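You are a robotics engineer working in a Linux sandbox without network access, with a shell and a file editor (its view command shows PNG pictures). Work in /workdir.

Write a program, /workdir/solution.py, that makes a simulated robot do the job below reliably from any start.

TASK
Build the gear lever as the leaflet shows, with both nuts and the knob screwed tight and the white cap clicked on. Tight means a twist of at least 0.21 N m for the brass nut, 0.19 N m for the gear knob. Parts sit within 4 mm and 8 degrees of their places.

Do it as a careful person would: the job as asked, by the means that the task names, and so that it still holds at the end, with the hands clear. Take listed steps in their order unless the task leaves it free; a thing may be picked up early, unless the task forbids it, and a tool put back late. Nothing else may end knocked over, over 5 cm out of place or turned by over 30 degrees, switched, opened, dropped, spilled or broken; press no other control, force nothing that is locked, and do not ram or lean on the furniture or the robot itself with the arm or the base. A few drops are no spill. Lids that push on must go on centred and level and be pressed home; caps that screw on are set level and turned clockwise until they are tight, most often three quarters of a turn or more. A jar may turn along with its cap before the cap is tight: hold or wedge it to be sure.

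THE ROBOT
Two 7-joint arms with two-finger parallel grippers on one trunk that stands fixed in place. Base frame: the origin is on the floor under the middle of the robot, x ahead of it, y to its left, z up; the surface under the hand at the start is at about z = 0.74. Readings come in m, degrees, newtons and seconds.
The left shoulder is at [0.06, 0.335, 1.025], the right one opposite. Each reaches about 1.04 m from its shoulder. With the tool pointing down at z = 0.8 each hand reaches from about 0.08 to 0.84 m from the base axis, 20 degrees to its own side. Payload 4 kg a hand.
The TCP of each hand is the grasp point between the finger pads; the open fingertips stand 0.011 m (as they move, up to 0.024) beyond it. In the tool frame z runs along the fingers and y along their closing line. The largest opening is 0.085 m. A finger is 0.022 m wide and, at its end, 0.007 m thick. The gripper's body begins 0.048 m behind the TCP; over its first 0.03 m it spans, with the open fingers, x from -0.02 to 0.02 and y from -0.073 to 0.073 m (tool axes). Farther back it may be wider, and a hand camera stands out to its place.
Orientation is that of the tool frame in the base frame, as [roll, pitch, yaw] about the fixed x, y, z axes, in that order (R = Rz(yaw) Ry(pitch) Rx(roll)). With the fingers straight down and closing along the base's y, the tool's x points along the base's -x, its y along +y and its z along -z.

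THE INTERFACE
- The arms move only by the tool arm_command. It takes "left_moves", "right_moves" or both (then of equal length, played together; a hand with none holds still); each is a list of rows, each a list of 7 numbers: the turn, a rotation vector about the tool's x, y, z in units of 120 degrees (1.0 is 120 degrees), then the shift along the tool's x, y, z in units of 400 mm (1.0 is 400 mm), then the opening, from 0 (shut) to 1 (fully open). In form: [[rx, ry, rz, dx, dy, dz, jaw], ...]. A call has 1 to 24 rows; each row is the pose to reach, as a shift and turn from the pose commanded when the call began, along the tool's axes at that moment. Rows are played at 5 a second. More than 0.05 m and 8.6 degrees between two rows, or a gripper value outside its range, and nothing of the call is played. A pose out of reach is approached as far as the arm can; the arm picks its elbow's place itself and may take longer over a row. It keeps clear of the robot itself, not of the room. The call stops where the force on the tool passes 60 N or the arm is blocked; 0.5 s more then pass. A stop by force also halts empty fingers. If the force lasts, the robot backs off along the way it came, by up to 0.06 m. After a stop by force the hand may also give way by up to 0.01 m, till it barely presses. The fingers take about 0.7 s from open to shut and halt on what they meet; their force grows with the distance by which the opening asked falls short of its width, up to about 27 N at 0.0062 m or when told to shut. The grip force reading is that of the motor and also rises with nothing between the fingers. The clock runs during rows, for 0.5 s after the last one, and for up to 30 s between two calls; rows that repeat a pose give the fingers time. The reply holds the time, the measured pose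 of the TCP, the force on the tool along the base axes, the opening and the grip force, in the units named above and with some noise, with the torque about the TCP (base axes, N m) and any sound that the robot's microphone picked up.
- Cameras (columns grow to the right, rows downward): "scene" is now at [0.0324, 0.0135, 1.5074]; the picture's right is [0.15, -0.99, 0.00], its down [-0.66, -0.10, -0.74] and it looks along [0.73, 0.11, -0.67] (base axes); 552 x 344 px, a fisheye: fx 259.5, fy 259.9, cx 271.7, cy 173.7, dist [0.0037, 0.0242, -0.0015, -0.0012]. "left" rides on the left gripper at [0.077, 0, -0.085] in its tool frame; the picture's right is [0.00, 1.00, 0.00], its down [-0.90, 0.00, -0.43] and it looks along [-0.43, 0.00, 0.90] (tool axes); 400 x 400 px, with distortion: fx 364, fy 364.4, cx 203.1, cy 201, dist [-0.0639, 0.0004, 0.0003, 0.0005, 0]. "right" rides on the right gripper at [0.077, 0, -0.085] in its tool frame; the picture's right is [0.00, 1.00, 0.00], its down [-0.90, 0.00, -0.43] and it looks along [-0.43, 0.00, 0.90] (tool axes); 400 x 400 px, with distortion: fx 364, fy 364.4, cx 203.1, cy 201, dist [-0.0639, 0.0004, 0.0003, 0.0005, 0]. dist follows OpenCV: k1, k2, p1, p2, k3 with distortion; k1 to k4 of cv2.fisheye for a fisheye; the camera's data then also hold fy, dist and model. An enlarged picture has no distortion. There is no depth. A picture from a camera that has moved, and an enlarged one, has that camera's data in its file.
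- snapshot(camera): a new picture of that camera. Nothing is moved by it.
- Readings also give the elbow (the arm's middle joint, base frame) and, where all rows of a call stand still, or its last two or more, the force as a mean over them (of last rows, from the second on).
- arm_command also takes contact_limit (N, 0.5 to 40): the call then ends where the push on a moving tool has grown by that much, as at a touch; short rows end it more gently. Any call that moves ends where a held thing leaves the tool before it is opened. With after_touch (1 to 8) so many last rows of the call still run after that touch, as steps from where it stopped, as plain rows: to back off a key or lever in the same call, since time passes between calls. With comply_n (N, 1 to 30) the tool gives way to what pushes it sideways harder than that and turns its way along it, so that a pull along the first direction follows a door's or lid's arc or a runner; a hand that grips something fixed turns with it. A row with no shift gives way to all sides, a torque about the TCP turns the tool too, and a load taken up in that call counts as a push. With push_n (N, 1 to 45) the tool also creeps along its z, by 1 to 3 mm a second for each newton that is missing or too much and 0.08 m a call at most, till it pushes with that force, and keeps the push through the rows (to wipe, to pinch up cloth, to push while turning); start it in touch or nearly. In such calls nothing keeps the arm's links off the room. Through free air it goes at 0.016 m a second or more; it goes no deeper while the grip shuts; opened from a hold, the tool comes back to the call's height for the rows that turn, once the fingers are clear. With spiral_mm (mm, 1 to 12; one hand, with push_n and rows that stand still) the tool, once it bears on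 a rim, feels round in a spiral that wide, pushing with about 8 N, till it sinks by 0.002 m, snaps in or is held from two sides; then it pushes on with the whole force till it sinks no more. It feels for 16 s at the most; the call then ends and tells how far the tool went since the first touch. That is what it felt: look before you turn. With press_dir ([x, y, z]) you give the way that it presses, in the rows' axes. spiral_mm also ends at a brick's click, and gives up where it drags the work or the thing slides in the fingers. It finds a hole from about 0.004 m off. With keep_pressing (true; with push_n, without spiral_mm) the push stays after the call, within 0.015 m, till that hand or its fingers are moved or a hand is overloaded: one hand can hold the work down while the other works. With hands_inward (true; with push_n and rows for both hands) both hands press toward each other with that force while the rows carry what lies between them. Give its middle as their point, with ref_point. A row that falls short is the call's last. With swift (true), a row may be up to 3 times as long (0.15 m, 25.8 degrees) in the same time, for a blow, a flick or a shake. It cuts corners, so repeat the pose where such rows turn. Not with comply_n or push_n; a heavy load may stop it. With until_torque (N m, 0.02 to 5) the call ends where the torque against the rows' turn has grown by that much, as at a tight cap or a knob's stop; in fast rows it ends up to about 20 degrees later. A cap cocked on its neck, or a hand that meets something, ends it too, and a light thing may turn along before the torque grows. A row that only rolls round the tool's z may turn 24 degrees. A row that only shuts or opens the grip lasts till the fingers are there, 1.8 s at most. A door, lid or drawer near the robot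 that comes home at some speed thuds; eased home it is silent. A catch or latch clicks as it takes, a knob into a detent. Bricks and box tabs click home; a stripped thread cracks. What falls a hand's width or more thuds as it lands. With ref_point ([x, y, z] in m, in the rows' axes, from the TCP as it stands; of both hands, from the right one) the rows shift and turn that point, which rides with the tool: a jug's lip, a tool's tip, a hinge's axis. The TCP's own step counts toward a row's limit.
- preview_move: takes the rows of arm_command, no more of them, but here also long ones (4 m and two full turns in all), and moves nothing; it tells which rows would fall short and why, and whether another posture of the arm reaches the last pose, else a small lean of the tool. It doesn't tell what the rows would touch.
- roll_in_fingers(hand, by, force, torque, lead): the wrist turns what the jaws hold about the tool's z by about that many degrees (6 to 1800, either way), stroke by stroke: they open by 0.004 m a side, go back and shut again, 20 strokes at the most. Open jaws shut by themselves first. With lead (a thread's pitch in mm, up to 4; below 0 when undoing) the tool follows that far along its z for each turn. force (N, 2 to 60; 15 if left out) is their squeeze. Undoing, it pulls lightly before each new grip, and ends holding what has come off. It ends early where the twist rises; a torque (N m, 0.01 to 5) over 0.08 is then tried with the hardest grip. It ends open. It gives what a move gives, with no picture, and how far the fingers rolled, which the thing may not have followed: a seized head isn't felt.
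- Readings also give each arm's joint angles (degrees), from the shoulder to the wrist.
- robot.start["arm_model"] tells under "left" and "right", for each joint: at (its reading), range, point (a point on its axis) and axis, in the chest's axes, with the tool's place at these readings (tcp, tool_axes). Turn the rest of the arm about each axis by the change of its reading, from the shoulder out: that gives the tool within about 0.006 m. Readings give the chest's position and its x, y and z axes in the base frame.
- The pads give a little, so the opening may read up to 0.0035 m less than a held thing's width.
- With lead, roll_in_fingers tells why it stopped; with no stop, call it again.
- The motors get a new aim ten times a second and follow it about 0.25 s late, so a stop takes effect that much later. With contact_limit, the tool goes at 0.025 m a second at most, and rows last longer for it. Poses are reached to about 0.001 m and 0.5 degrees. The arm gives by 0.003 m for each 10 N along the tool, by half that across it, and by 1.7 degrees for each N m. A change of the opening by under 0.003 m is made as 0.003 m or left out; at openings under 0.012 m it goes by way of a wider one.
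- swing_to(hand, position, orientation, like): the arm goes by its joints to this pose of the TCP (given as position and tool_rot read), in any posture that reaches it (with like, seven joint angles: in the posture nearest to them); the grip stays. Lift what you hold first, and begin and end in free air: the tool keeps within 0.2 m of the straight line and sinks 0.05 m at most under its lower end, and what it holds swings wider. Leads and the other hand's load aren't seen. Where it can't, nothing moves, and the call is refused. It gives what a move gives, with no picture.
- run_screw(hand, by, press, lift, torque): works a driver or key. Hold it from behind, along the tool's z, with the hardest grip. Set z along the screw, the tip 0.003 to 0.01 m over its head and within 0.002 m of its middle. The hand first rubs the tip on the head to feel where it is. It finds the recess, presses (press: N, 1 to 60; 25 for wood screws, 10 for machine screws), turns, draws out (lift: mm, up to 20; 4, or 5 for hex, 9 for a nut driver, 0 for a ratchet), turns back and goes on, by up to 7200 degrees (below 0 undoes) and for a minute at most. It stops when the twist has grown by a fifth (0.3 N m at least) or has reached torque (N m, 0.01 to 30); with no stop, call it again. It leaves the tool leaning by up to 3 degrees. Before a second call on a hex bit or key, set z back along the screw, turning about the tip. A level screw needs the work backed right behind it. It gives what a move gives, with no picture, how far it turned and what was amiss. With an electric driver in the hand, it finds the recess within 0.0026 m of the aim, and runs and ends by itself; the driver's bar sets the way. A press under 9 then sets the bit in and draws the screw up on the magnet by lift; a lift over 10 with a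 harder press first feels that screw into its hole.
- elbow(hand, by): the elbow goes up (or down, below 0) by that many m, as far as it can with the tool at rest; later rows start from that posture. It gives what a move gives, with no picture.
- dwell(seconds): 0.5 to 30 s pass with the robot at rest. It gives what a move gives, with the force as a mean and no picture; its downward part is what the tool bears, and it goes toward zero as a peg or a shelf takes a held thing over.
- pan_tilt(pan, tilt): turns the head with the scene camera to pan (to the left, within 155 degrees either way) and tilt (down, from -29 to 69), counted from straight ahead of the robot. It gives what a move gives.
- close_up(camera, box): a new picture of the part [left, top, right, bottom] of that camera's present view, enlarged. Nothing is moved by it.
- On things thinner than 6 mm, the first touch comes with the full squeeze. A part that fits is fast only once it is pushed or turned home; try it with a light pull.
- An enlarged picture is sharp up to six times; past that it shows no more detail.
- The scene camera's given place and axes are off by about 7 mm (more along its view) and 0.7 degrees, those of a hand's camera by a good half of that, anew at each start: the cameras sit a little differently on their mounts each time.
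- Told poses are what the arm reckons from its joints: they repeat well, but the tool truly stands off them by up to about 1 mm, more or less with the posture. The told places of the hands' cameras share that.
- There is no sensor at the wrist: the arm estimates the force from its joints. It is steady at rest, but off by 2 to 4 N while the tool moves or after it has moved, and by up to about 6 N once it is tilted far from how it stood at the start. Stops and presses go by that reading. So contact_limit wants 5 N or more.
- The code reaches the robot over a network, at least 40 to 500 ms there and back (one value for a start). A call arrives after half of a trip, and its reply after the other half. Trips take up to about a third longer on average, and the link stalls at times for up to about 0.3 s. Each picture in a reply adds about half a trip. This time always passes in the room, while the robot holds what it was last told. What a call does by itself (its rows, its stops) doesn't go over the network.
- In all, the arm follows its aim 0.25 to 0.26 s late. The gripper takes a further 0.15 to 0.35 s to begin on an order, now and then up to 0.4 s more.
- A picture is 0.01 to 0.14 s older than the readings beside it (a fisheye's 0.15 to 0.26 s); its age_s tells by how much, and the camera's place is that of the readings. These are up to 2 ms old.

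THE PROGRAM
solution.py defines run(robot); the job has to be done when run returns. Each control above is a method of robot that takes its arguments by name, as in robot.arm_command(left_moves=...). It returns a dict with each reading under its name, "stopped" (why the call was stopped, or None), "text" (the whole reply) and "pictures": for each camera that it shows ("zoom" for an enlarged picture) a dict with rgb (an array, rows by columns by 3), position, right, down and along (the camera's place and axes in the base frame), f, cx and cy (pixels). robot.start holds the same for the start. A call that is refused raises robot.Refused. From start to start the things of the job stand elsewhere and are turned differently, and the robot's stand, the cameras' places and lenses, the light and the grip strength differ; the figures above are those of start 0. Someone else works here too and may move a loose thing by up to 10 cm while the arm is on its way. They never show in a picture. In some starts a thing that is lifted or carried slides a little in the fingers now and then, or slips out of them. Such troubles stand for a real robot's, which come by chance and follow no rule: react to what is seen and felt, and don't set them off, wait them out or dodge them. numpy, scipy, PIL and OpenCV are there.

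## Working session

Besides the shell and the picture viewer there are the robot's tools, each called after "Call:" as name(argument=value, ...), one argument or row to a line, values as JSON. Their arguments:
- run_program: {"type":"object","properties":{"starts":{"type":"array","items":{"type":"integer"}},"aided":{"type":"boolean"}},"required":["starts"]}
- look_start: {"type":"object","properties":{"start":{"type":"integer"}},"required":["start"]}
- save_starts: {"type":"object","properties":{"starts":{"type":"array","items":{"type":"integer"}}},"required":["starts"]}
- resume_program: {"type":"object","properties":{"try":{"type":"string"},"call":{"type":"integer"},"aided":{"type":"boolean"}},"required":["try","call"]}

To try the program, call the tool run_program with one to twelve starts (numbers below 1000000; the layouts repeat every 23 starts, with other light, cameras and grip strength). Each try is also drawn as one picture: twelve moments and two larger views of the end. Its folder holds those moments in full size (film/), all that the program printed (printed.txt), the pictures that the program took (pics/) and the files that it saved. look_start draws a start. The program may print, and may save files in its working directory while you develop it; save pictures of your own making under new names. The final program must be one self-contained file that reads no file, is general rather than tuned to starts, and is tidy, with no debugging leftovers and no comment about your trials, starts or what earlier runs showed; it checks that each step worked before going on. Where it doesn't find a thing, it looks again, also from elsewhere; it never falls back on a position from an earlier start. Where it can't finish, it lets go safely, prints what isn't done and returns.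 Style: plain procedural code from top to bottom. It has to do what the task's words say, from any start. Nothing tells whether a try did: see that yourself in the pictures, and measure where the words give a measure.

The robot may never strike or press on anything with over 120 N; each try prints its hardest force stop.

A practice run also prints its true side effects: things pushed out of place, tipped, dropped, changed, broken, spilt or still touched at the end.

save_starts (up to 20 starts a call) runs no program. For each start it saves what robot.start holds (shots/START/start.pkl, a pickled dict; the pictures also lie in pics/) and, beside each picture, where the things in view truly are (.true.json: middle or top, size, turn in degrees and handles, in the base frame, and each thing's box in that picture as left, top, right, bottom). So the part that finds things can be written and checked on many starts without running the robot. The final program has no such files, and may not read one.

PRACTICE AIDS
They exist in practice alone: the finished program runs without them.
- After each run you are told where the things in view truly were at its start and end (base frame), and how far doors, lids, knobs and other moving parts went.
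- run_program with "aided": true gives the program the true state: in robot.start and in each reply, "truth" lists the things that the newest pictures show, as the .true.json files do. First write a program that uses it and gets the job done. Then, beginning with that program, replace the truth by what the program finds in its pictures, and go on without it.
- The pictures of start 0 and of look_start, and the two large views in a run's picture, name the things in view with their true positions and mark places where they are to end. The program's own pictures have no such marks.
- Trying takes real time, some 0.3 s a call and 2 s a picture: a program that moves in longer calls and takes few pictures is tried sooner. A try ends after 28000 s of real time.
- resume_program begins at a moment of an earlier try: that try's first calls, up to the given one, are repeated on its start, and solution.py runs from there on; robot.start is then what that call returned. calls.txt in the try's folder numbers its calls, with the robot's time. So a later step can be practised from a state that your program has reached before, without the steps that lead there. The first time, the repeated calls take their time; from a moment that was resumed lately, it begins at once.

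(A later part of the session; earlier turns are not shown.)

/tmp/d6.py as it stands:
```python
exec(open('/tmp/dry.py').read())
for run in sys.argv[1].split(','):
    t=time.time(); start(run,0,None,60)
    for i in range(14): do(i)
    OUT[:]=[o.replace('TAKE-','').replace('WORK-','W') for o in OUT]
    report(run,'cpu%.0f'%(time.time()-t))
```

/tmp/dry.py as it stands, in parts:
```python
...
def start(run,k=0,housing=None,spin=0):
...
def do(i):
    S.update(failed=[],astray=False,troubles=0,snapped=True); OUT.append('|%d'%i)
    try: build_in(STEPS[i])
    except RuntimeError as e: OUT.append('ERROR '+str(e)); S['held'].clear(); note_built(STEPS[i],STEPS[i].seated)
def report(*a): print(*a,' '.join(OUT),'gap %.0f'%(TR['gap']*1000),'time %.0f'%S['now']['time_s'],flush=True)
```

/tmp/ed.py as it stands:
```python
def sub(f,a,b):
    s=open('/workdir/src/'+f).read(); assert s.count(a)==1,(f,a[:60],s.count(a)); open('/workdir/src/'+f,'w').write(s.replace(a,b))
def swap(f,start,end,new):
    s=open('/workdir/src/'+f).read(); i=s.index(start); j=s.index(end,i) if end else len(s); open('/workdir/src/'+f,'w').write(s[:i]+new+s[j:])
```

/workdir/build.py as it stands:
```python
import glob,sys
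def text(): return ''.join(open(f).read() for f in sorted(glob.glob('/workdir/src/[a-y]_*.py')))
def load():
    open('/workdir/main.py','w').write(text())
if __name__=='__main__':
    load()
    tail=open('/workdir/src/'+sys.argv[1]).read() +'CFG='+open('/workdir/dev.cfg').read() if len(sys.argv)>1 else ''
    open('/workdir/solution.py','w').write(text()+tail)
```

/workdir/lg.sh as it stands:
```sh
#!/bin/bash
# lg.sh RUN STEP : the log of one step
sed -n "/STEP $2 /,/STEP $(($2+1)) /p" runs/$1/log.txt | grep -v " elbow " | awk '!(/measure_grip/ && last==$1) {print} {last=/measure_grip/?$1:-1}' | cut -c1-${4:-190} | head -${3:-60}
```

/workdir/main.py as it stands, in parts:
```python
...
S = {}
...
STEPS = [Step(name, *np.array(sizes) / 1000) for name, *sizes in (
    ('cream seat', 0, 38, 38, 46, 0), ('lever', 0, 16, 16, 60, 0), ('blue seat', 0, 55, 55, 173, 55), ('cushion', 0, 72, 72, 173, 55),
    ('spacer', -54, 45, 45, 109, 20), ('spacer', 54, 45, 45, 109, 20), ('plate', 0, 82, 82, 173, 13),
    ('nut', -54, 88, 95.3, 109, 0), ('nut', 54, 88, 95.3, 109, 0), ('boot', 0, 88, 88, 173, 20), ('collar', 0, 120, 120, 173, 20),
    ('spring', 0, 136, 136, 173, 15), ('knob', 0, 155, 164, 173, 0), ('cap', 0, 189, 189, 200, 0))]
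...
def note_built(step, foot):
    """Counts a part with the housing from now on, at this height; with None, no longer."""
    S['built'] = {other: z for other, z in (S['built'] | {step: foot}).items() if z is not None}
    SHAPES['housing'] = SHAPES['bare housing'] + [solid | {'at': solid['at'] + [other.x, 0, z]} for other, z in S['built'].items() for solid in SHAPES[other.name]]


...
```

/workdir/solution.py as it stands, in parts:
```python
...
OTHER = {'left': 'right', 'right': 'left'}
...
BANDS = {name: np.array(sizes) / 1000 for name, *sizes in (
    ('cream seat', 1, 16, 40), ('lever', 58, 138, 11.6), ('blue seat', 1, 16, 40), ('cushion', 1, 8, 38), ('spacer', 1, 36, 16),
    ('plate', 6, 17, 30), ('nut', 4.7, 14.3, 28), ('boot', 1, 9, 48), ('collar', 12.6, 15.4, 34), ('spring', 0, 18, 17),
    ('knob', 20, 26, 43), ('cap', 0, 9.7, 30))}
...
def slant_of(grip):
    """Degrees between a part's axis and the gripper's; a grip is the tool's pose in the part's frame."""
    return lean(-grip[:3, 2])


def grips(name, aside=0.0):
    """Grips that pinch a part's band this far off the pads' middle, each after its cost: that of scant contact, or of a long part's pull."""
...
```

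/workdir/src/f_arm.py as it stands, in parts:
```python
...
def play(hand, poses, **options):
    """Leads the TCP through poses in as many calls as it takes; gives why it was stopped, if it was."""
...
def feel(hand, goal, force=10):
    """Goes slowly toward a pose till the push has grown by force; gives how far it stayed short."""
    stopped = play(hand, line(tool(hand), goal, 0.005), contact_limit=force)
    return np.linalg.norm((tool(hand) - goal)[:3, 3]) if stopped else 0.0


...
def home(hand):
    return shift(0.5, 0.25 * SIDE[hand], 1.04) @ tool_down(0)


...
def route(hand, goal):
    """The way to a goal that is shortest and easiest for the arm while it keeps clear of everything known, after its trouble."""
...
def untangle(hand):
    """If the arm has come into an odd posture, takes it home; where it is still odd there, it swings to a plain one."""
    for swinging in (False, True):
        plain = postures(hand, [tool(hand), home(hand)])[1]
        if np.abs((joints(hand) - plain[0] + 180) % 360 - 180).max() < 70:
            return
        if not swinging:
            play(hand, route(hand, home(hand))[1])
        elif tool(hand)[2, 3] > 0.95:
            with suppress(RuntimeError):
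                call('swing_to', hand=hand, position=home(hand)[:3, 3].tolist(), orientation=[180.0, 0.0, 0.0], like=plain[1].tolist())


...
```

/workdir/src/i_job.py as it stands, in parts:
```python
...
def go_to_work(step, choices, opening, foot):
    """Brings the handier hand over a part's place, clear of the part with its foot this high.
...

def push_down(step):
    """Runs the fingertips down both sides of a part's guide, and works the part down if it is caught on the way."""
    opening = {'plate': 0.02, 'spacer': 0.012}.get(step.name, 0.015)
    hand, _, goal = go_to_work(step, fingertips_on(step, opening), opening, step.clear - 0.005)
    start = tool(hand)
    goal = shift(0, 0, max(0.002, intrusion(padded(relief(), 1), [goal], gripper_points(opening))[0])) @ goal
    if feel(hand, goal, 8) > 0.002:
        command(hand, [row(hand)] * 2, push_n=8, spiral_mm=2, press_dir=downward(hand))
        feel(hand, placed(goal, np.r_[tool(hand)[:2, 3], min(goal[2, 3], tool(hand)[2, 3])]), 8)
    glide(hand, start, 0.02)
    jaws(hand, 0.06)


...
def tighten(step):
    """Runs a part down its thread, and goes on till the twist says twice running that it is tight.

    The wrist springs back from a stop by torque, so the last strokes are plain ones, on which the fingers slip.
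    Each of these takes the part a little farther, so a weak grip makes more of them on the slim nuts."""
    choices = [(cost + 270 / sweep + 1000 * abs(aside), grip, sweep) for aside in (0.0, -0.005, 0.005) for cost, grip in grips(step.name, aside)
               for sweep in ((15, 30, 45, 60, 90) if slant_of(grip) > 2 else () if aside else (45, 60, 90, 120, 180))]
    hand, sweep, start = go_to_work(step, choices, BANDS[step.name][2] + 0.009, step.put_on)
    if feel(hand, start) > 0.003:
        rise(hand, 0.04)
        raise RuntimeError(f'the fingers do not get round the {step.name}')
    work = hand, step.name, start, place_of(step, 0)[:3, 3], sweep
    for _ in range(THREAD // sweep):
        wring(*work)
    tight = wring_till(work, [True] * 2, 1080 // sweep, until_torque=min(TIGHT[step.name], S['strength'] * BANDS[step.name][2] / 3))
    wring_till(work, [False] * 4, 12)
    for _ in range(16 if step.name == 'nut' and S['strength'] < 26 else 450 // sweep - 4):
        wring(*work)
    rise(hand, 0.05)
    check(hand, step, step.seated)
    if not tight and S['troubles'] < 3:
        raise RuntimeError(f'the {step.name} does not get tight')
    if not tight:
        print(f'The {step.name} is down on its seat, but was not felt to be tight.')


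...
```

```bash
cd /workdir; cat > /tmp/d7.py <<'E'
exec(open('/tmp/dry.py').read())
for run,steps in eval(sys.argv[1]):
    t=time.time(); start(run,0,None,60)
    for i in range(max(steps)+1):
        if i in steps: do(i)
        else:
            note_built(STEPS[i],STEPS[i].seated); p=next(p for p in S['parts'] if p[0]==STEPS[i].name); S['parts']=[q for q in S['parts'] if q is not p]
    report(run,'cpu%.0f'%(time.time()-t))
E
./lg.sh 028_start41 1 40 170; ./lg.sh 028_start39 12 16 170; tail -12 /tmp/e2.txt | cut -c1-150; cat src/g_look.py
```

```text
 103  218 STEP 1 lever cpu 142
 111  236   fit11 refind lever 0.66 3 views at [725 207 826] moved [-0 0 1] tilt 0.0
 111  236  take left lever slant 15 lean 15 tip 101.8 clearance 9
 114  243   fit12 take lever 0.55 moved [-0.3 0.2 -0.1] [-0.  -0.1 -0. ] tilt 0.1
 118  251   feel short 0.0 dz -0.4
 119  253   took lever w 12.0 32.8 [-0.2, -1.1, 2.8]
 122  255   fit13 measure_grip lever 0.53 moved [0.7 0.6 0.0] [0.  0.2 0.3] tilt 0.2
 122  255  seating left 3.7
 125  260   fit16 measure_grip lever 0.56 moved [0.2 -0.5 0.0] [0.1 0.1 0.7] tilt 0.5
 126  260   fit19 find_housing housing 0.61 moved [0.1 1.5 0.0] [ 0.1  0.  -0.3] 
 137  283   fit20 sight_tang housing 0.59 moved [0.3 0.1 -0.2] [-0.1  0.   0.3] 
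 137  283   fit21 sight_tang lever 0.65 moved [0.5 0.3 0.5] [ 0.1 -0.   0. ] tilt 0.4
 137  283   fit22 sight_tang lever 0.56 moved [0.0 0.0 0.4] [ 0.1 -0.  -0.1] tilt 0.4
 137  283   tang at [0.5 -0.0 59.7] spin 81.0 axis [-0.4  0.2] true spin 
 139  283   fit23 measure_grip lever 0.53 moved [-0.6 0.3 0.0] [-0.   0.1 -0.5] tilt 0.3
 139  283  seating left 6.7
 142  289   fit26 measure_grip lever 0.54 moved [0.7 -0.2 0.0] [0.  0.1 0.2] tilt 0.4
 143  289   fit29 find_housing housing 0.63 moved [-0.0 0.4 -0.0] [ 0.  -0.  -0.1] 
 156  325   fit30 sight_tang housing 0.57 moved [0.7 -1.0 0.1] [-0.  -0.   0.4] 
 156  325   fit31 sight_tang lever 0.72 moved [0.1 0.4 -0.1] [ 0.1 -0.   0. ] tilt 0.3
 156  325   fit32 sight_tang lever 0.59 moved [-0.1 0.3 0.5] [0.4 0.2 1.1] tilt 0.7
 156  325   tang at [0.1 -0.1 60.4] spin -0.4 axis [-0.2  0.7] true spin 
 158  330   feel short 0.0 dz 0.7
 158  330   lowered True foot [0.0 0.3 -0.3] [-2.0, -1.5, 0.7]
 162  334   fit33 shows lever 0.54 moved [2.5 0.3 -4.0] [0.2 0.1 0.1] tilt 0.2
 172  363   fit34 shows lever 0.63 moved [0.3 0.2 0.3] [-0.1  0.1  0. ] tilt 0.1
 172  363 STEP 2 blue seat cpu 152
 762 1286 STEP 12 knob cpu 223
 768 1297   fit143 refind knob 0.70 3 views at [744 -267 760] moved [-0 1 0] tilt 65.8
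 768 1297  take right knob slant 75 lean 9 tip 22.0 clearance 9
 770 1304   fit144 take knob 0.65 moved [-0.1 0.5 -0.0] [ 0.  -0.3 -0.6] tilt 66.1
 774 1309   feel short 0.0 dz 0.1
 775 1311   took knob w 42.8 28.7 [1.4, 1.1, 0.4]
 777 1312   fit145 measure_grip knob 0.67 moved [0.1 -0.7 0.0] [ 0.  -0.   0.4] tilt 66.1
 777 1312  seating right 132.4
 777 1312  hand_over
 780 1318   fit148 measure_grip knob 0.76 moved [-0.3 0.7 0.0] [ 0.  -0.1  0.4] tilt 0.5
 780 1318  take left knob slant 0 lean 1 tip 19.0 clearance 7
 782 1322   fit151 take knob 0.71 moved [-0.3 0.2 0.0] [0.3 0.2 0. ] tilt 0.3
 787 1328   feel short 0.0 dz -0.4
 788 1330   took knob w 43.1 29.0 [-0.7, -0.4, 0.4]
 791 1333   fit152 measure_grip knob 0.71 moved [-0.0 0.2 0.0] [-0.  0.  0.] tilt 0.3
 791 1333  seating left 4.7
    views = [view for hand in SIDE for view in survey(hand, nearer)]
                                               ~~~~~~^^^^^^^^^^^^^^
  File "/workdir/main.py", line 1145, in survey
    views.append(overview(hand))
                 ~~~~~~~~^^^^^^
  File "/workdir/main.py", line 1124, in overview
    quarters = [zoom(hand, [u, v, u + 210, v + 210]) for v in (0, 190) for u in (0, 190)]
                ~~~~^^^^^^^^^^^^^^^^^^^^^^^^^^^^^^^^
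  File "/workdir/main.py", line 1109, in zoom
    picture = call('close_up', camera=hand, box=[int(edge) for edge in box])['pictures']['zoom']
              ~~~~~~~~~~~~~~~~~~~~~~~~~~~~~~~~~~~~~~~~~~~~~~~~~~~~~~~~~~~~~~^^^^^^^^^^^^
KeyError: 'pictures'


# ---------------------------------------------------------------- looking

def zoom(hand, box):
    """A view of a part of a hand camera's field."""
    picture = call('close_up', camera=hand, box=[int(edge) for edge in box])['pictures']['zoom']
    return {'hand': hand, 'rgb': picture['rgb'], 'f': picture['f'], 'centre': np.array([picture['cx'], picture['cy']]),
            'told': told_camera(picture), 'grippers': [(tool(side), width(side)) for side in SIDE]}


def look(hand, target, size):
    """An enlarged view, about size wide, of a point that the hand's camera faces."""
    x, y, z = carried(inverse(camera({'hand': hand, 'told': tool(hand) @ LENS})), target)
    half = np.clip(182 * size / z, 34, 200)
    u, v = np.clip(200 + 364 * np.array([x, y]) / z * (1 - 0.064 * (x * x + y * y) / z ** 2), half, 400 - half)
    return zoom(hand, [u - half, v - half, u + half, v + half]) | {'distance': z}


def overview(hand):
    """The whole field of a hand's camera at twice its sharpness, joined from four enlarged views."""
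    quarters = [zoom(hand, [u, v, u + 210, v + 210]) for v in (0, 190) for u in (0, 190)]
    joined, filled = np.zeros((756, 756, 3), np.float32), np.zeros((756, 756), bool)
    for quarter in quarters:
        scale = quarters[0]['f'] / quarter['f']
        warp = np.c_[scale * np.eye(2), 378 - scale * quarter['centre']]
        new = cv2.warpAffine(quarter['rgb'], warp, (756, 756), borderMode=cv2.BORDER_REPLICATE).astype(np.float32)
        own = cv2.warpAffine(np.ones(quarter['rgb'].shape[:2], np.uint8), warp, (756, 756), flags=cv2.INTER_NEAREST) > 0
        if (own & filled).any():
            new *= joined[own & filled].mean() / new[own & filled].mean()
        joined[own | ~filled] = new[own | ~filled]
        filled |= own
    return quarters[0] | {'rgb': np.clip(joined, 0, 255).astype(np.uint8), 'centre': np.array([378.0, 378.0]), 'distance': 0.45}


def survey(hand, nearer=0.0):
    """Overviews of a hand's side of the table."""
    views = []
    for x, y in ((0.68, 0.42), (0.59, 0.3), (0.68, 0.17), (0.59, 0.04)):
        attitude = tool_down(0, 25.5)
        station = np.array([x - nearer, y * SIDE[hand], TABLE + 0.45])
        travel(hand, placed(attitude, station - attitude[:3, :3] @ LENS[:3, 3]))
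        views.append(overview(hand))
    return views


def sight_from(azimuth, slant):
    return (turn('z', azimuth) @ turn('y', slant))[:3, 2]


def toward_shoulder(hand, point):
    return np.degrees(np.arctan2(SHOULDER[1] * SIDE[hand] - point[1], SHOULDER[0] - point[0]))


def open_first(sights, points, without=None):
    """The sights, with those last along which known things hide some of these points."""
    heights = relief(without)
    rays = points[:, None] + np.array(sights)[:, None, None] * np.arange(0.008, 0.2, 0.002)[:, None]
    hidden = ((heights[map_cells(rays)] > rays[..., 2]).sum(2) > 3).mean(1)
    return [sights[i] for i in np.argsort(np.maximum(hidden, 0.15), kind='stable')]


def look_round(hand, target, size, sights, many):
    """Views of a point along the first few sights that are within the hand's reach; these are used up."""
    make_way(hand)
    views, clear = [], padded(relief(hand=OTHER[hand]), 22)
    ranges = np.repeat(max(0.26 if S['held'] else 0.2, 1.4 * size) + np.array([0, 0.05, 0.12]), 12)
    while sights and len(views) < many:
        sight = sights.pop(0)
        poses = [shift(target + sight * distance) @ turn(swing(UP, -sight)) @ turn('z', 30 * i) @ inverse(LENS) for i, distance in enumerate(ranges)]
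        cost, angles = postures(hand, poses)
        cost += 15 * ranges + np.abs(angles - joints(hand)).max(1) / 100 + ((angles[:, [4, 6]] / [100, 160]) ** 2).sum(1)
        cost += 100 * (intrusion(clear, poses, hand_points(hand)) > 0) + 100 * (arm_gap(hand, chain(angles)[1]) < 0.17)
        if cost.min() < 11:
            with suppress(RuntimeError):
                reach_for(hand, poses[cost.argmin()], 20)
                views.append(look(hand, target, size))
    return views


def calibrate(hand):
    """Measures how a hand's camera sits on its mount, from views of the housing with the wrist turned."""
    pose, views = S['fixtures']['housing'], []
    target = pose[:3, 3] + UP * 0.05
    for roll, tilt, distance in ((0, 35, 0.22), (-100, 20, 0.27), (100, 20, 0.27), (0, 50, 0.4)):
        attitude = tool_down(toward_shoulder(hand, target) + 180, tilt) @ turn('z', roll * SIDE[hand])
        travel(hand, within_reach(hand, placed(attitude, target - carried(attitude @ LENS, UP * distance))))
        views.append(look(hand, target, 0.2))
    for reach in (10.0, 3.0):
        pose, score = fit(SHAPES['housing'], pose, views, (10, 10, 0.02, 0.01, 0.01, 5), reach, mount=hand)
    if score < 0.3:
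        S['mount'][hand] = np.zeros(6)
        del S['fixtures']['housing']
        raise RuntimeError('the housing is not where it seemed to be')
    S['fixtures']['housing'] = pose


def nearer_hand(point):
    return 'left' if point[1] > 0 else 'right'


def sharpened(name, guess, views):
    """The pose close to a guess at which a part's contours best meet edges."""
    middle = centre(name, guess)
    attitudes = [turn(way, 1.5 if name in KEYED else 7) @ shift(-middle) @ guess for way in np.mgrid[-1:2, -1:2, -1:2].reshape(3, -1).T]
    return (guesses(name, attitudes, middle + 0.0013 * np.mgrid[-3:4, -3:4, -3:4].reshape(3, -1).T, views, 0.0008, 1) + [guess])[0]


def refind(part, views):
    """The best score and pose of a loose part that lies near its last known place, in any attitude."""
    name, (x, y, _) = part[0], centre(*part)
    reach = 0.048 if name == 'lever' else 0.018
    poses = candidates(name, free_spots((x - reach, y - reach), (x + reach, y + reach)), views, 6) + [part[1]]
    offers = [judged(name, pose, views) for pose in poses]
    for _ in range(3):
        offers = sorted(offers + [judged(name, sharpened(name, pose, views), views, 1.0) for pose in poses], key=lambda offer: -offer[0])
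        poses = [pose for _, pose in offers[:3]]
    return offers[0][0], tidied(name, offers[0][1])


def close_look(part):
    """The score and pose of a loose part from close by; one that shows poorly is looked at from more sides."""
    name, target = part[0], centre(*part)
    hand, size = nearer_hand(target), 0.19 if name in KEYED else 0.09
    sights = [sight_from(toward_shoulder(hand, target) + side, slant) for side, slant in
              ((-65, 38), (0, 12), (65, 38), (0, 42), (-30, 30), (30, 30), (-120, 22), (120, 22), (-90, 20), (90, 20), (0, 25))]
    sights = open_first(sights, np.maximum(carried(part[1], flesh(name)), [0, -9, target[2]]), part)
    S['opening'][hand] = FULL_OPENING
    views = look_round(hand, target, size, sights, 3)
    score, pose = refind(part, views)
    if 0.15 < score < 0.48:
        score, pose = refind((name, pose), views + look_round(hand, centre(name, pose), size, sights, 3))
    return score, pose


def tidied(name, pose):
    """A part's pose with its y level if it is round, and flat on the table, a board or its rails if it nearly is."""
    if name in TWO_WAY and pose[2, 2] < 0:
        pose = flipped(name, pose)
    if name != 'plate':
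        pose = placed(turn('z', np.degrees(np.arctan2(pose[1, 2], pose[0, 2]))) @ turn('y', lean(pose[:3, 2])), pose[:3, 3])
    floor = min(TABLE + np.array([0, 0.01, 0.018]), key=lambda z: abs(z - pose[2, 3]))
    if lean(pose[:3, 2]) < 3.5 and abs(floor - pose[2, 3]) < 0.003:
        pose = placed(turn('z', heading(pose)), np.r_[centre(name, pose)[:2], floor])
    return pose
```

```bash
cd /workdir; cat > /tmp/e4.py <<'E'
exec(open('/tmp/ed.py').read())
swap('i_job.py','''    choices = [(cost + 270 / sweep + 1000''','''    if feel(hand, start) > 0.003:''','''    hand, sweep, start = go_to_work(step, fingers_round(step), BANDS[step.name][2] + 0.009, step.put_on)
''')
sub('i_job.py','''def push_down(step):''','''def fingers_round(step):
    """Choices for go_to_work that turn a part. A slanted grip turns it less far, and may sit off the pads' middle to gain room."""
    choices = [(cost, grip, (45, 60, 90, 120, 180)) for cost, grip in grips(step.name) if slant_of(grip) < 2]
    choices += [(cost + 1000 * abs(aside), grip, (30, 45, 60, 90)) for aside in (0.0, -0.005, 0.005)
                for cost, grip in grips(step.name, aside) if slant_of(grip) > 2]
    return [(cost + 270 / sweep, grip, sweep) for cost, grip, sweeps in choices for sweep in sweeps]


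def push_down(step):''')
sub('f_arm.py','''        if not swinging:
            play(hand, route(hand, home(hand))[1])
''','''        if not swinging:
            trouble, poses = route(hand, home(hand))
            if trouble > 200 and OTHER[hand] in S['held']:
                return
            play(hand, poses)
''')
E
python3 /tmp/e4.py; echo "{'cap':3600}" > dev.cfg; python3 build.py; (timeout 200 python3 /tmp/d6.py 028_start22,025_start24 2>/dev/null > /tmp/o1.txt & timeout 200 python3 /tmp/d6.py 028_start41,025_start26 2>/dev/null > /tmp/o2.txt; wait); cat /tmp/o1.txt /tmp/o2.txt; python3 -m pyflakes solution.py 2>&1 | head; tail -22 solution.py; grep -n "open(\|pickle\|truth\|DV\b" solution.py; wc solution.py; mkdir -p bak/c10; cp src/*.py solution.py bak/c10/
```

```text
028_start22 cpu28 |0 l30 s10 |1 l90 s1000 r15 s4 s7 |2 r30 s8 |3 l:take t17 l8 s111 DOWN r15 s5 |4 l:take t13 l15 s8 |5 l:take t10 l30 s10 |6 r15 s7 |7 r0 s4 Wr90/7 |8 r0 s112 DOWN l45 s28 Wl30/45 |9 r15 s6 |10 r15 s5 |11 r15 s7 |12 r15 s7 Wr60/15 |13 r15 s7 Wr0/20 gap 204 time 579
025_start24 cpu29 |0 r90 s1000 NEAR29 l15 s5 |1 l105 s1000 r0 s1 s1 |2 r7 s5 |3 r15 s4 |4 r8 s2 |5 r8 s2 |6 l30 s116 DOWN r0 s3 |7 r8 s3 Wr90/0 |8 r8 s3 Wr90/0 |9 r0 s1 |10 r0 s1 |11 r0 s3 |12 r30 s10 Wr180/0 |13 r8 s2 Wr0/0 gap 199 time 596
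028_start41 cpu28 |0 r:take t22 r0 s0 |1 l15 s4 NEAR5 r:reach_for t260 s5 |2 l7 s6 |3 r0 s1 |4 l:take t19 l15 s7 |5 l8 s3 |6 l8 s5 |7 r0 s0 Wr90/0 |8 r8 s3 Wl90/0 |9 r8 s2 |10 r0 s0 |11 r0 s2 |12 r135 s1000 l8 s5 Wr180/0 |13 r0 s0 Wr0/0 gap 188 time 552
025_start26 cpu28 |0 l:take t24 l0 s0 |1 l8 s2 s2 NEAR24 r:look_round t15 NEAR17 r:park t14 |2 l0 s4 |3 l0 s1 |4 l0 s2 |5 l45 s1000 l:set_down t10 DOWN l0 s4 |6 l0 s3 |7 r45 s26 DOWN l0 s0 Wl90/0 |8 l8 s3 Wl60/0 |9 r7 s3 |10 r8 s2 |11 r8 s4 |12 l30 s10 Wl180/0 |13 r8 s5 Wl0/0 gap 135 time 651
python3.13: No module named pyflakes

def clear_hands():
    for hand in SIDE:
        with suppress(RuntimeError):
            if hand in S['held']:
                set_down(hand, tool(hand) @ S['held'][hand][1])
        with suppress(RuntimeError):
            park(hand)


def run(robot):
    begin(robot)
    steps = list(STEPS)
    try:
        persist(get_bearings)
        while steps:
            persist(build_in, steps[0])
            steps.pop(0)
        print('The gear lever is built.')
    except LookupError as reason:
        print(f'Given up, as {reason}. Not done: ' + ', '.join(step.name for step in steps) + '.')
    clear_hands()
  2034  14010 103129 solution.py
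```

Call:
run_program(
  starts=[45,46,47,48,49,50,51,52],
)

```text
start 45: the program ran to its end; ended at 2923 s after 1319 calls; force stops 1, the hardest at 61 N; side effects: none; picture: runs/030_start45/film.png
truly, at the start (base frame, m): lever housing middle [0.752, -0.059, 0.792], turned -142.0 degrees; gear lever middle [0.746, 0.256, 0.763], turned -140.0 degrees; cream ball seat middle [0.695, 0.339, 0.759], turned -139.0 degrees; blue ball seat middle [0.63, 0.23, 0.759], turned -81.0 degrees; rubber cushion middle [0.757, 0.149, 0.754], turned -17.0 degrees; cover plate middle [0.655, 0.1, 0.755], turned 180.0 degrees; cover spacer middle [0.776, 0.311, 0.768], turned -36.0 degrees; lever boot middle [0.775, -0.37, 0.766], turned -150.0 degrees; reverse collar middle [0.741, -0.286, 0.758], turned -51.0 degrees; collar spring middle [0.652, -0.317, 0.759], turned 176.0 degrees; brass nut middle [0.654, -0.203, 0.757], turned -34.0 degrees; brass nut middle [0.663, -0.266, 0.757], turned -86.0 degrees; gear knob middle [0.822, -0.266, 0.77], turned 8.0 degrees; gate cap middle [0.681, -0.365, 0.755], turned -121.0 degrees; second yellow parts board middle [0.708, -0.305, 0.751], turned -90.0 degrees
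truly, at the end (base frame, m): lever housing middle [0.486, -0.116, 0.792], turned -90.0 degrees; gear lever middle [0.485, -0.116, 0.832], turned -90.0 degrees; cream ball seat middle [0.486, -0.116, 0.787], turned 141.0 degrees; blue ball seat middle [0.486, -0.116, 0.804], turned -91.0 degrees; rubber cushion middle [0.486, -0.116, 0.817], turned -167.0 degrees; cover plate middle [0.487, -0.116, 0.83], turned -90.0 degrees; cover spacer middle [0.486, -0.17, 0.803], turned 27.0 degrees; cover spacer middle [0.486, -0.063, 0.803], turned -3.0 degrees; lever boot middle [0.775, -0.37, 0.766], turned -150.0 degrees; reverse collar middle [0.741, -0.286, 0.758], turned -51.0 degrees; brass nut middle [0.486, -0.062, 0.835], turned 123.0 degrees; brass nut middle [0.486, -0.17, 0.835], turned -83.0 degrees; gear knob middle [0.822, -0.266, 0.77], turned 8.0 degrees; gate cap middle [0.681, -0.365, 0.755], turned -121.0 degrees; second yellow parts board middle [0.708, -0.305, 0.751], turned -90.0 degrees; blue work t-shirt middle [0.754, 0.557, 0.788], its own corners (two of the hem, then the upper outer ends) [[0.77, 0.581, 0.811], [0.664, 0.531, 0.745], [0.74, 0.574, 0.745], [0.818, 0.44, 0.745]], the middle of its top edge [0.769, 0.512, 0.75], 13% lying open
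Trouble: the lever is no longer where it was.
Trouble: the lever is no longer where it was.
Trouble: the nut does not show in its place.
Trouble: the left hand was stopped: stopped in row 4 (left hand): the arm was blocked; the commanded pose is now the measured one.
Trouble: the left hand was stopped: stopped in row 6 (left hand): the arm was blocked; the commanded pose is now the measured one.
Trouble: the right hand was stopped: stopped in row 4 (right hand): the arm was blocked; the commanded pose is now the measured one.
Trouble: the right hand was stopped: stopped in row 7 (right hand): the held thing left the tool; the commanded pose is now the measured one.
Trouble: the fingers missed the nut.
Trouble: the right hand was stopped: stopped in row 4 (right hand): the arm was blocked; the commanded pose is now the measured one.
Trouble: the right hand was stopped: stopped in row 7 (right hand): the arm was blocked; the commanded pose is now the measured one.
Trouble: the right hand was stopped: stopped in row 8 (right hand): the arm was blocked; the commanded pose is now the measured one.
Trouble: the right hand was stopped: stopped in row 6 (right hand): the arm was blocked; the commanded pose is now the measured one.
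Given up, as it went wrong again and again. Not done: nut, boot, collar, spring, knob, cap.

start 46: the program ran to its end; ended at 2150 s after 1064 calls; force stops 0; side effects: none; picture: runs/030_start46/film.png
truly, at the start (base frame, m): lever housing middle [0.644, -0.009, 0.792], turned -79.0 degrees; gear lever middle [0.592, 0.34, 0.762], turned 132.0 degrees; cream ball seat middle [0.543, 0.189, 0.759], turned -84.0 degrees; blue ball seat middle [0.535, 0.263, 0.759], turned -84.0 degrees; rubber cushion middle [0.527, 0.338, 0.754], turned -84.0 degrees; cover plate middle [0.677, 0.21, 0.766], turned -97.0 degrees; cover spacer middle [0.63, 0.354, 0.768], turned 50.0 degrees; cover spacer middle [0.693, 0.368, 0.768], turned 169.0 degrees; lever boot middle [0.636, -0.151, 0.766], turned 83.0 degrees; reverse collar middle [0.712, -0.314, 0.758], turned -172.0 degrees; collar spring middle [0.573, -0.189, 0.759], turned 138.0 degrees; brass nut middle [0.537, -0.297, 0.757], turned -144.0 degrees; brass nut middle [0.633, -0.255, 0.757], turned 77.0 degrees; gear knob middle [0.779, -0.2, 0.761], turned -86.0 degrees; gate cap middle [0.694, -0.262, 0.755], turned -62.0 degrees; first yellow parts board middle [0.604, 0.271, 0.755], turned -84.0 degrees
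truly, at the end (base frame, m): lever housing middle [0.644, -0.009, 0.792], turned -79.0 degrees; gear lever middle [0.645, -0.008, 0.832], turned -80.0 degrees; cream ball seat middle [0.645, -0.008, 0.787], turned -34.0 degrees; blue ball seat middle [0.645, -0.008, 0.804], turned -52.0 degrees; rubber cushion middle [0.644, -0.008, 0.817], turned -141.0 degrees; cover plate middle [0.644, -0.009, 0.83], turned -78.0 degrees; cover spacer middle [0.655, -0.061, 0.803], turned -70.0 degrees; cover spacer middle [0.634, 0.045, 0.803], turned 169.0 degrees; lever boot middle [0.645, -0.009, 0.844], turned -10.0 degrees; reverse collar middle [0.645, -0.008, 0.868], turned 169.0 degrees; brass nut middle [0.634, 0.044, 0.835], turned -122.0 degrees; brass nut middle [0.655, -0.062, 0.835], turned 101.0 degrees; gear knob middle [0.646, -0.008, 0.915], turned 168.0 degrees; gate cap middle [0.646, -0.008, 0.935], turned -167.0 degrees; blue work t-shirt middle [0.654, 0.607, 0.788], its own corners (two of the hem, then the upper outer ends) [[0.67, 0.631, 0.811], [0.564, 0.581, 0.745], [0.64, 0.624, 0.745], [0.718, 0.49, 0.745]], the middle of its top edge [0.669, 0.562, 0.75], 13% lying open; folded work t-shirt middle [0.637, -0.544, 0.769], turned -89.0 degrees
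Trouble: the left hand was stopped: stopped in row 8 (left hand): the held thing left the tool; the commanded pose is now the measured one.
Trouble: the left hand was stopped: stopped in row 5 (left hand): the held thing left the tool; the commanded pose is now the measured one.
The gear lever is built.

start 47: the program ran to its end; ended at 2041 s after 1016 calls; force stops 0; side effects: shifter lever is still touched; picture: runs/030_start47/film.png
truly, at the start (base frame, m): lever housing middle [0.691, -0.127, 0.792], turned -31.0 degrees; gear lever middle [0.698, 0.217, 0.761], turned 125.0 degrees; cream ball seat middle [0.575, 0.017, 0.756], turned 20.0 degrees; blue ball seat middle [0.577, 0.146, 0.759], turned -101.0 degrees; rubber cushion middle [0.591, 0.22, 0.754], turned -101.0 degrees; cover plate middle [0.777, 0.159, 0.756], turned 97.0 degrees; cover spacer middle [0.623, 0.086, 0.768], turned 151.0 degrees; cover spacer middle [0.71, 0.021, 0.768], turned -102.0 degrees; lever boot middle [0.705, -0.335, 0.766], turned -102.0 degrees; reverse collar middle [0.634, -0.408, 0.758], turned 154.0 degrees; collar spring middle [0.731, -0.275, 0.759], turned -155.0 degrees; brass nut middle [0.57, -0.4, 0.757], turned -140.0 degrees; brass nut middle [0.765, -0.338, 0.757], turned -27.0 degrees; gear knob middle [0.854, -0.471, 0.76], turned 3.0 degrees; gate cap middle [0.699, -0.444, 0.755], turned -100.0 degrees; first yellow parts board middle [0.645, 0.133, 0.755], turned -101.0 degrees
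truly, at the end (base frame, m): lever housing middle [0.691, -0.127, 0.792], turned -31.0 degrees; gear lever middle [0.149, -0.052, 0.057], turned -33.0 degrees; cream ball seat middle [0.691, -0.127, 0.787], turned 48.0 degrees; blue ball seat middle [0.577, 0.146, 0.759], turned -101.0 degrees; rubber cushion middle [0.591, 0.22, 0.754], turned -101.0 degrees; cover plate middle [0.777, 0.159, 0.756], turned 97.0 degrees; cover spacer middle [0.623, 0.086, 0.768], turned 151.0 degrees; cover spacer middle [0.71, 0.021, 0.768], turned -102.0 degrees; lever boot middle [0.705, -0.335, 0.766], turned -102.0 degrees; reverse collar middle [0.634, -0.408, 0.758], turned 154.0 degrees; gear knob middle [0.854, -0.471, 0.76], turned 3.0 degrees; blue work t-shirt middle [0.704, 0.457, 0.788], its own corners (two of the hem, then the upper outer ends) [[0.72, 0.481, 0.811], [0.614, 0.431, 0.745], [0.69, 0.474, 0.745], [0.768, 0.34, 0.745]], the middle of its top edge [0.719, 0.412, 0.75], 13% lying open; second yellow parts board middle [0.662, -0.388, 0.751], turned -94.0 degrees; wash basket middle [0.698, 0.45, 0.76], turned -90.0 degrees
Trouble: the left hand was stopped: stopped in row 24 (left hand): the held thing left the tool; the commanded pose is now the measured one.
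Trouble: the lever is not to be found.
Trouble: the fingers missed the lever.
Trouble: the lever is not to be found.
Trouble: the lever is not to be found.
Trouble: the fingers missed the lever.
Trouble: the fingers missed the lever.
Trouble: the lever is not to be found.
Trouble: the fingers missed the lever.
Trouble: the fingers missed the lever.
Given up, as it went wrong again and again. Not done: lever, blue seat, cushion, spacer, spacer, plate, nut, nut, boot, collar, spring, knob, cap.

start 48: the program ran to its end; ended at 1866 s after 985 calls; force stops 0; side effects: none; picture: runs/030_start48/film.png
truly, at the start (base frame, m): lever housing middle [0.678, -0.061, 0.792], turned 175.0 degrees; gear lever middle [0.732, 0.174, 0.762], turned 158.0 degrees; cream ball seat middle [0.663, 0.123, 0.759], turned -94.0 degrees; blue ball seat middle [0.668, 0.198, 0.759], turned -94.0 degrees; rubber cushion middle [0.756, 0.286, 0.754], turned -150.0 degrees; cover plate middle [0.663, 0.278, 0.763], turned 169.0 degrees; cover spacer middle [0.774, 0.161, 0.768], turned -27.0 degrees; cover spacer middle [0.796, 0.103, 0.768], turned -175.0 degrees; lever boot middle [0.83, -0.367, 0.764], turned 47.0 degrees; reverse collar middle [0.741, -0.349, 0.758], turned -161.0 degrees; collar spring middle [0.665, -0.286, 0.759], turned 12.0 degrees; brass nut middle [0.637, -0.243, 0.757], turned 33.0 degrees; brass nut middle [0.633, -0.345, 0.757], turned -90.0 degrees; gear knob middle [0.784, -0.24, 0.77], turned 151.0 degrees; gate cap middle [0.739, -0.411, 0.755], turned -52.0 degrees; second yellow parts board middle [0.708, -0.355, 0.751], turned -90.0 degrees
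truly, at the end (base frame, m): lever housing middle [0.678, -0.061, 0.792], turned 175.0 degrees; gear lever middle [0.678, -0.061, 0.832], turned -7.0 degrees; cream ball seat middle [0.678, -0.061, 0.787], turned -90.0 degrees; blue ball seat middle [0.678, -0.061, 0.804], turned -54.0 degrees; rubber cushion middle [0.679, -0.061, 0.817], turned 161.0 degrees; cover plate middle [0.678, -0.061, 0.83], turned -5.0 degrees; cover spacer middle [0.732, -0.066, 0.803], turned -53.0 degrees; cover spacer middle [0.625, -0.056, 0.803], turned 163.0 degrees; lever boot middle [0.679, -0.061, 0.844], turned 52.0 degrees; reverse collar middle [0.679, -0.061, 0.868], turned -128.0 degrees; brass nut middle [0.732, -0.066, 0.835], turned 116.0 degrees; brass nut middle [0.624, -0.056, 0.835], turned -85.0 degrees; gear knob middle [0.679, -0.061, 0.915], turned 175.0 degrees; gate cap middle [0.679, -0.061, 0.936], turned 6.0 degrees; second yellow parts board middle [0.708, -0.355, 0.751], turned -90.0 degrees; blue work t-shirt middle [0.754, 0.507, 0.788], its own corners (two of the hem, then the upper outer ends) [[0.77, 0.531, 0.811], [0.664, 0.481, 0.745], [0.74, 0.524, 0.745], [0.818, 0.39, 0.745]], the middle of its top edge [0.769, 0.462, 0.75], 13% lying open
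Trouble: the boot is no longer where it was.
The gear lever is built.

start 49: the program ran to its end; ended at 2936 s after 1372 calls; force stops 0; side effects: none; picture: runs/030_start49/film.png
truly, at the start (base frame, m): lever housing middle [0.645, 0.041, 0.792], turned -159.0 degrees; gear lever middle [0.74, 0.369, 0.826], turned -85.0 degrees; cream ball seat middle [0.665, 0.381, 0.759], turned 74.0 degrees; blue ball seat middle [0.665, 0.174, 0.759], turned 28.0 degrees; rubber cushion middle [0.596, 0.351, 0.754], turned -85.0 degrees; cover plate middle [0.745, 0.271, 0.765], turned -4.0 degrees; cover spacer middle [0.652, 0.252, 0.768], turned 175.0 degrees; cover spacer middle [0.605, 0.424, 0.748], turned 3.0 degrees; lever boot middle [0.577, -0.235, 0.766], turned 47.0 degrees; reverse collar middle [0.603, -0.32, 0.758], turned -125.0 degrees; collar spring middle [0.752, -0.325, 0.759], turned -3.0 degrees; brass nut middle [0.606, -0.12, 0.754], turned 0.0 degrees; brass nut middle [0.782, -0.222, 0.752], turned -29.0 degrees; gear knob middle [0.761, -0.099, 0.76], turned -85.0 degrees; gate cap middle [0.768, -0.281, 0.755], turned -141.0 degrees; first yellow parts board middle [0.672, 0.283, 0.755], turned -85.0 degrees
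truly, at the end (base frame, m): lever housing middle [0.645, 0.042, 0.792], turned -159.0 degrees; gear lever middle [0.645, 0.042, 0.832], turned -161.0 degrees; cream ball seat middle [0.645, 0.042, 0.787], turned 89.0 degrees; blue ball seat middle [0.645, 0.042, 0.804], turned 90.0 degrees; rubber cushion middle [0.645, 0.041, 0.817], turned -60.0 degrees; cover plate middle [0.645, 0.042, 0.83], turned 21.0 degrees; cover spacer middle [0.595, 0.023, 0.803], turned -176.0 degrees; cover spacer middle [0.695, 0.061, 0.803], turned -176.0 degrees; lever boot middle [0.645, 0.042, 0.844], turned 155.0 degrees; reverse collar middle [0.645, 0.042, 0.868], turned -111.0 degrees; brass nut middle [0.595, 0.022, 0.835], turned 16.0 degrees; gear knob middle [0.645, 0.042, 0.915], turned -109.0 degrees; gate cap middle [0.645, 0.042, 0.934], turned -132.0 degrees; blue work t-shirt middle [0.704, 0.607, 0.788], its own corners (two of the hem, then the upper outer ends) [[0.72, 0.631, 0.811], [0.614, 0.581, 0.745], [0.69, 0.624, 0.745], [0.768, 0.49, 0.745]], the middle of its top edge [0.719, 0.562, 0.75], 13% lying open; second yellow parts board middle [0.658, -0.255, 0.751], turned -90.0 degrees; folded work t-shirt middle [0.687, -0.544, 0.769], turned -89.0 degrees
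Trouble: the left hand was stopped: stopped in row 4 (left hand): the held thing left the tool; the commanded pose is now the measured one.
Trouble: the spacer is not to be found.
Trouble: the left hand was stopped: stopped in row 4 (left hand): the held thing left the tool; the commanded pose is now the measured one.
The gear lever is built.

start 50: the program ran to its end; ended at 1962 s after 1117 calls; force stops 0; side effects: none; picture: runs/030_start50/film.png
truly, at the start (base frame, m): lever housing middle [0.629, -0.05, 0.792], turned 151.0 degrees; gear lever middle [0.664, 0.339, 0.761], turned 105.0 degrees; cream ball seat middle [0.605, 0.212, 0.759], turned -160.0 degrees; blue ball seat middle [0.544, 0.229, 0.759], turned -85.0 degrees; rubber cushion middle [0.58, 0.338, 0.754], turned -128.0 degrees; cover plate middle [0.722, 0.13, 0.76], turned 84.0 degrees; cover spacer middle [0.592, 0.132, 0.768], turned 120.0 degrees; cover spacer middle [0.718, 0.321, 0.768], turned 146.0 degrees; lever boot middle [0.611, -0.191, 0.766], turned -148.0 degrees; reverse collar middle [0.652, -0.306, 0.758], turned 170.0 degrees; collar spring middle [0.521, -0.368, 0.759], turned -67.0 degrees; brass nut middle [0.564, -0.296, 0.757], turned -49.0 degrees; brass nut middle [0.676, -0.227, 0.757], turned -177.0 degrees; gear knob middle [0.702, -0.374, 0.77], turned -34.0 degrees; gate cap middle [0.64, -0.37, 0.755], turned 87.0 degrees; first yellow parts board middle [0.613, 0.235, 0.755], turned -85.0 degrees
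truly, at the end (base frame, m): lever housing middle [0.629, -0.05, 0.792], turned 151.0 degrees; gear lever middle [0.63, -0.049, 0.832], turned 151.0 degrees; cream ball seat middle [0.629, -0.049, 0.787], turned -171.0 degrees; blue ball seat middle [0.629, -0.049, 0.804], turned -21.0 degrees; rubber cushion middle [0.63, -0.049, 0.817], turned -48.0 degrees; cover plate middle [0.629, -0.05, 0.83], turned 151.0 degrees; cover spacer middle [0.582, -0.024, 0.803], turned 38.0 degrees; cover spacer middle [0.676, -0.076, 0.803], turned 116.0 degrees; lever boot middle [0.63, -0.049, 0.844], turned -128.0 degrees; reverse collar middle [0.63, -0.048, 0.868], turned -166.0 degrees; brass nut middle [0.676, -0.076, 0.835], turned -40.0 degrees; brass nut middle [0.582, -0.024, 0.835], turned -123.0 degrees; gear knob middle [0.63, -0.048, 0.915], turned -31.0 degrees; gate cap middle [0.631, -0.047, 0.934], turned 105.0 degrees; blue work t-shirt middle [0.654, 0.557, 0.788], its own corners (two of the hem, then the upper outer ends) [[0.67, 0.581, 0.811], [0.564, 0.531, 0.745], [0.64, 0.574, 0.745], [0.718, 0.44, 0.745]], the middle of its top edge [0.669, 0.512, 0.75], 13% lying open; second yellow parts board middle [0.608, -0.305, 0.751], turned -90.0 degrees
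Trouble: the left hand was stopped: stopped in row 4 (left hand): the held thing left the tool; the commanded pose is now the measured one.
Trouble: the left hand was stopped: stopped in row 4 (left hand): the held thing left the tool; the commanded pose is now the measured one.
The gear lever is built.

start 51: the program ran to its end; ended at 1438 s after 635 calls; force stops 0; side effects: none; picture: runs/030_start51/film.png
truly, at the start (base frame, m): lever housing middle [0.634, 0.072, 0.792], turned -24.0 degrees; gear lever middle [0.719, 0.414, 0.826], turned -93.0 degrees; cream ball seat middle [0.566, 0.267, 0.759], turned -93.0 degrees; blue ball seat middle [0.638, 0.442, 0.759], turned -75.0 degrees; rubber cushion middle [0.574, 0.416, 0.754], turned -93.0 degrees; cover plate middle [0.708, 0.297, 0.766], turned -93.0 degrees; cover spacer middle [0.601, 0.36, 0.768], turned 49.0 degrees; cover spacer middle [0.645, 0.377, 0.768], turned -77.0 degrees; lever boot middle [0.64, -0.159, 0.766], turned -134.0 degrees; reverse collar middle [0.706, -0.212, 0.758], turned -7.0 degrees; collar spring middle [0.577, -0.137, 0.759], turned 163.0 degrees; brass nut middle [0.763, -0.169, 0.757], turned -153.0 degrees; brass nut middle [0.597, -0.086, 0.757], turned 61.0 degrees; gear knob middle [0.744, -0.104, 0.77], turned 42.0 degrees; gate cap middle [0.769, -0.249, 0.753], turned -82.0 degrees; second yellow parts board middle [0.652, -0.195, 0.751], turned -94.0 degrees
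truly, at the end (base frame, m): lever housing middle [0.634, 0.072, 0.792], turned -24.0 degrees; gear lever middle [0.719, 0.414, 0.826], turned -93.0 degrees; cream ball seat middle [0.634, 0.072, 0.787], turned -117.0 degrees; blue ball seat middle [0.638, 0.442, 0.759], turned -75.0 degrees; rubber cushion middle [0.574, 0.416, 0.754], turned -93.0 degrees; cover plate middle [0.708, 0.297, 0.766], turned -93.0 degrees; cover spacer middle [0.601, 0.36, 0.768], turned 49.0 degrees; cover spacer middle [0.645, 0.377, 0.768], turned -77.0 degrees; lever boot middle [0.64, -0.159, 0.766], turned -134.0 degrees; reverse collar middle [0.706, -0.212, 0.758], turned -7.0 degrees; collar spring middle [0.577, -0.137, 0.759], turned 163.0 degrees; brass nut middle [0.763, -0.169, 0.757], turned -153.0 degrees; brass nut middle [0.597, -0.086, 0.757], turned 61.0 degrees; gear knob middle [0.744, -0.104, 0.77], turned 42.0 degrees; first yellow parts board middle [0.64, 0.338, 0.755], turned -93.0 degrees; folded work t-shirt middle [0.687, -0.494, 0.769], turned -89.0 degrees
Trouble: the lever is not to be found.
Trouble: the lever is not to be found.
Trouble: the lever is not to be found.
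Trouble: the lever is not to be found.
Trouble: the lever is not to be found.
Trouble: the lever is not to be found.
Trouble: the lever is not to be found.
Trouble: the lever is not to be found.
Trouble: the lever is not to be found.
Trouble: the lever is not to be found.
Given up, as it went wrong again and again. Not done: lever, blue seat, cushion, spacer, spacer, plate, nut, nut, boot, collar, spring, knob, cap.

start 52: the program ran to its end; ended at 1627 s after 831 calls; force stops 0; side effects: none; picture: runs/030_start52/film.png
truly, at the start (base frame, m): lever housing middle [0.599, 0.049, 0.792], turned -12.0 degrees; gear lever middle [0.535, 0.375, 0.761], turned -114.0 degrees; cream ball seat middle [0.543, 0.207, 0.759], turned -90.0 degrees; blue ball seat middle [0.543, 0.282, 0.759], turned -90.0 degrees; rubber cushion middle [0.617, 0.167, 0.754], turned -76.0 degrees; cover plate middle [0.719, 0.292, 0.763], turned 78.0 degrees; cover spacer middle [0.595, 0.252, 0.768], turned 179.0 degrees; cover spacer middle [0.621, 0.373, 0.768], turned -92.0 degrees; lever boot middle [0.69, -0.135, 0.766], turned 42.0 degrees; reverse collar middle [0.598, -0.142, 0.758], turned 81.0 degrees; collar spring middle [0.712, -0.326, 0.759], turned -125.0 degrees; brass nut middle [0.537, -0.173, 0.757], turned -89.0 degrees; brass nut middle [0.561, -0.303, 0.757], turned -119.0 degrees; gear knob middle [0.68, -0.266, 0.77], turned 35.0 degrees; gate cap middle [0.621, -0.332, 0.755], turned -89.0 degrees; second yellow parts board middle [0.614, -0.252, 0.751], turned -89.0 degrees
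truly, at the end (base frame, m): lever housing middle [0.599, 0.049, 0.792], turned -12.0 degrees; gear lever middle [0.535, 0.375, 0.761], turned -114.0 degrees; cream ball seat middle [0.543, 0.207, 0.759], turned -90.0 degrees; blue ball seat middle [0.543, 0.282, 0.759], turned -90.0 degrees; rubber cushion middle [0.617, 0.167, 0.754], turned -76.0 degrees; cover plate middle [0.719, 0.292, 0.763], turned 78.0 degrees; cover spacer middle [0.595, 0.252, 0.768], turned 179.0 degrees; cover spacer middle [0.621, 0.373, 0.768], turned -92.0 degrees; lever boot middle [0.69, -0.135, 0.766], turned 42.0 degrees; reverse collar middle [0.598, -0.142, 0.758], turned 81.0 degrees; collar spring middle [0.712, -0.326, 0.759], turned -125.0 degrees; brass nut middle [0.537, -0.173, 0.757], turned -89.0 degrees; brass nut middle [0.561, -0.303, 0.757], turned -119.0 degrees; gear knob middle [0.68, -0.266, 0.77], turned 35.0 degrees; gate cap middle [0.621, -0.332, 0.755], turned -89.0 degrees; blue work t-shirt middle [0.654, 0.607, 0.788], its own corners (two of the hem, then the upper outer ends) [[0.67, 0.631, 0.811], [0.564, 0.581, 0.745], [0.64, 0.624, 0.745], [0.718, 0.49, 0.745]], the middle of its top edge [0.669, 0.562, 0.75], 13% lying open
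Trouble: the cream seat is not to be found.
Trouble: the cream seat is not to be found.
Trouble: the cream seat is not to be found.
Trouble: the cream seat is not to be found.
Trouble: the cream seat is not to be found.
Trouble: the cream seat is not to be found.
Trouble: the cream seat is not to be found.
Trouble: the cream seat is not to be found.
Trouble: the cream seat is not to be found.
Trouble: the cream seat is not to be found.
Given up, as it went wrong again and again. Not done: cream seat, lever, blue seat, cushion, spacer, spacer, plate, nut, nut, boot, collar, spring, knob, cap.
```

```bash
cd /workdir; ls runs/030_start52 runs/030_start52/pics | head -30; ls runs/030_start52/pics | wc -l; awk '{print $4}' runs/030_start52/calls.txt | sort | uniq -c; sed -n 60,140p runs/030_start52/calls.txt | cut -c1-120 | tr '\n' ';'
```

```text
runs/030_start52:
calls.txt
film
film.png
pics
printed.txt
solution.py

runs/030_start52/pics:
000_left.json
000_left.png
000_right.json
000_right.png
000_scene.json
000_scene.png
010_zoom.json
010_zoom.png
011_zoom.json
011_zoom.png
012_zoom.json
012_zoom.png
013_zoom.json
013_zoom.png
015_zoom.json
015_zoom.png
017_zoom.json
017_zoom.png
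018_zoom.json
018_zoom.png
019_zoom.json
942
    290 arm_command
    468 close_up
     73 elbow
60 83.8 s arm_command;61 84.0 s close_up;62 87.7 s arm_command;63 87.9 s close_up;64 92.8 s arm_command;65 95.3 s arm_command;66 96.7 s elbow;67 96.9 s close_up;68 101.5 s arm_command;69 101.6 s close_up;70 134.3 s arm_command;71 138.4 s arm_command;72 138.6 s close_up;73 140.9 s arm_command;74 143.0 s elbow;75 143.2 s close_up;76 147.9 s arm_command;77 150.4 s arm_command;78 151.9 s elbow;79 152.1 s close_up;80 158.0 s arm_command;81 160.5 s elbow;82 161.5 s elbow;83 161.7 s close_up;84 162.8 s elbow;85 163.8 s elbow;86 169.1 s arm_command;87 173.0 s arm_command;88 174.8 s elbow;89 175.0 s close_up;90 179.9 s arm_command;91 183.4 s arm_command;92 185.6 s elbow;93 185.8 s close_up;94 196.6 s arm_command;95 198.8 s arm_command;96 199.0 s close_up;97 199.3 s close_up;98 199.6 s close_up;99 199.8 s close_up;100 201.8 s arm_command;101 202.0 s close_up;102 202.3 s close_up;103 202.5 s close_up;104 202.8 s close_up;105 205.0 s arm_command;106 205.2 s close_up;107 205.5 s close_up;108 205.8 s close_up;109 206.1 s close_up;110 208.2 s arm_command;111 208.4 s close_up;112 208.6 s close_up;113 208.9 s close_up;114 209.2 s close_up;115 212.9 s arm_command;116 215.1 s arm_command;117 215.3 s close_up;118 215.6 s close_up;119 215.9 s close_up;120 216.2 s close_up;121 218.1 s arm_command;122 218.3 s close_up;123 218.6 s close_up;124 218.9 s close_up;125 219.2 s close_up;126 221.2 s arm_command;127 221.4 s close_up;128 221.6 s close_up;129 221.9 s close_up;130 222.2 s close_up;131 224.2 s arm_command;132 224.3 s close_up;133 224.6 s close_up;134 224.9 s close_up;135 225.2 s close_up;136 259.2 s arm_command;137 259.4 s close_up;138 261.9 s arm_command;139 263.9 s elbow;140 264.1 s close_up;
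```

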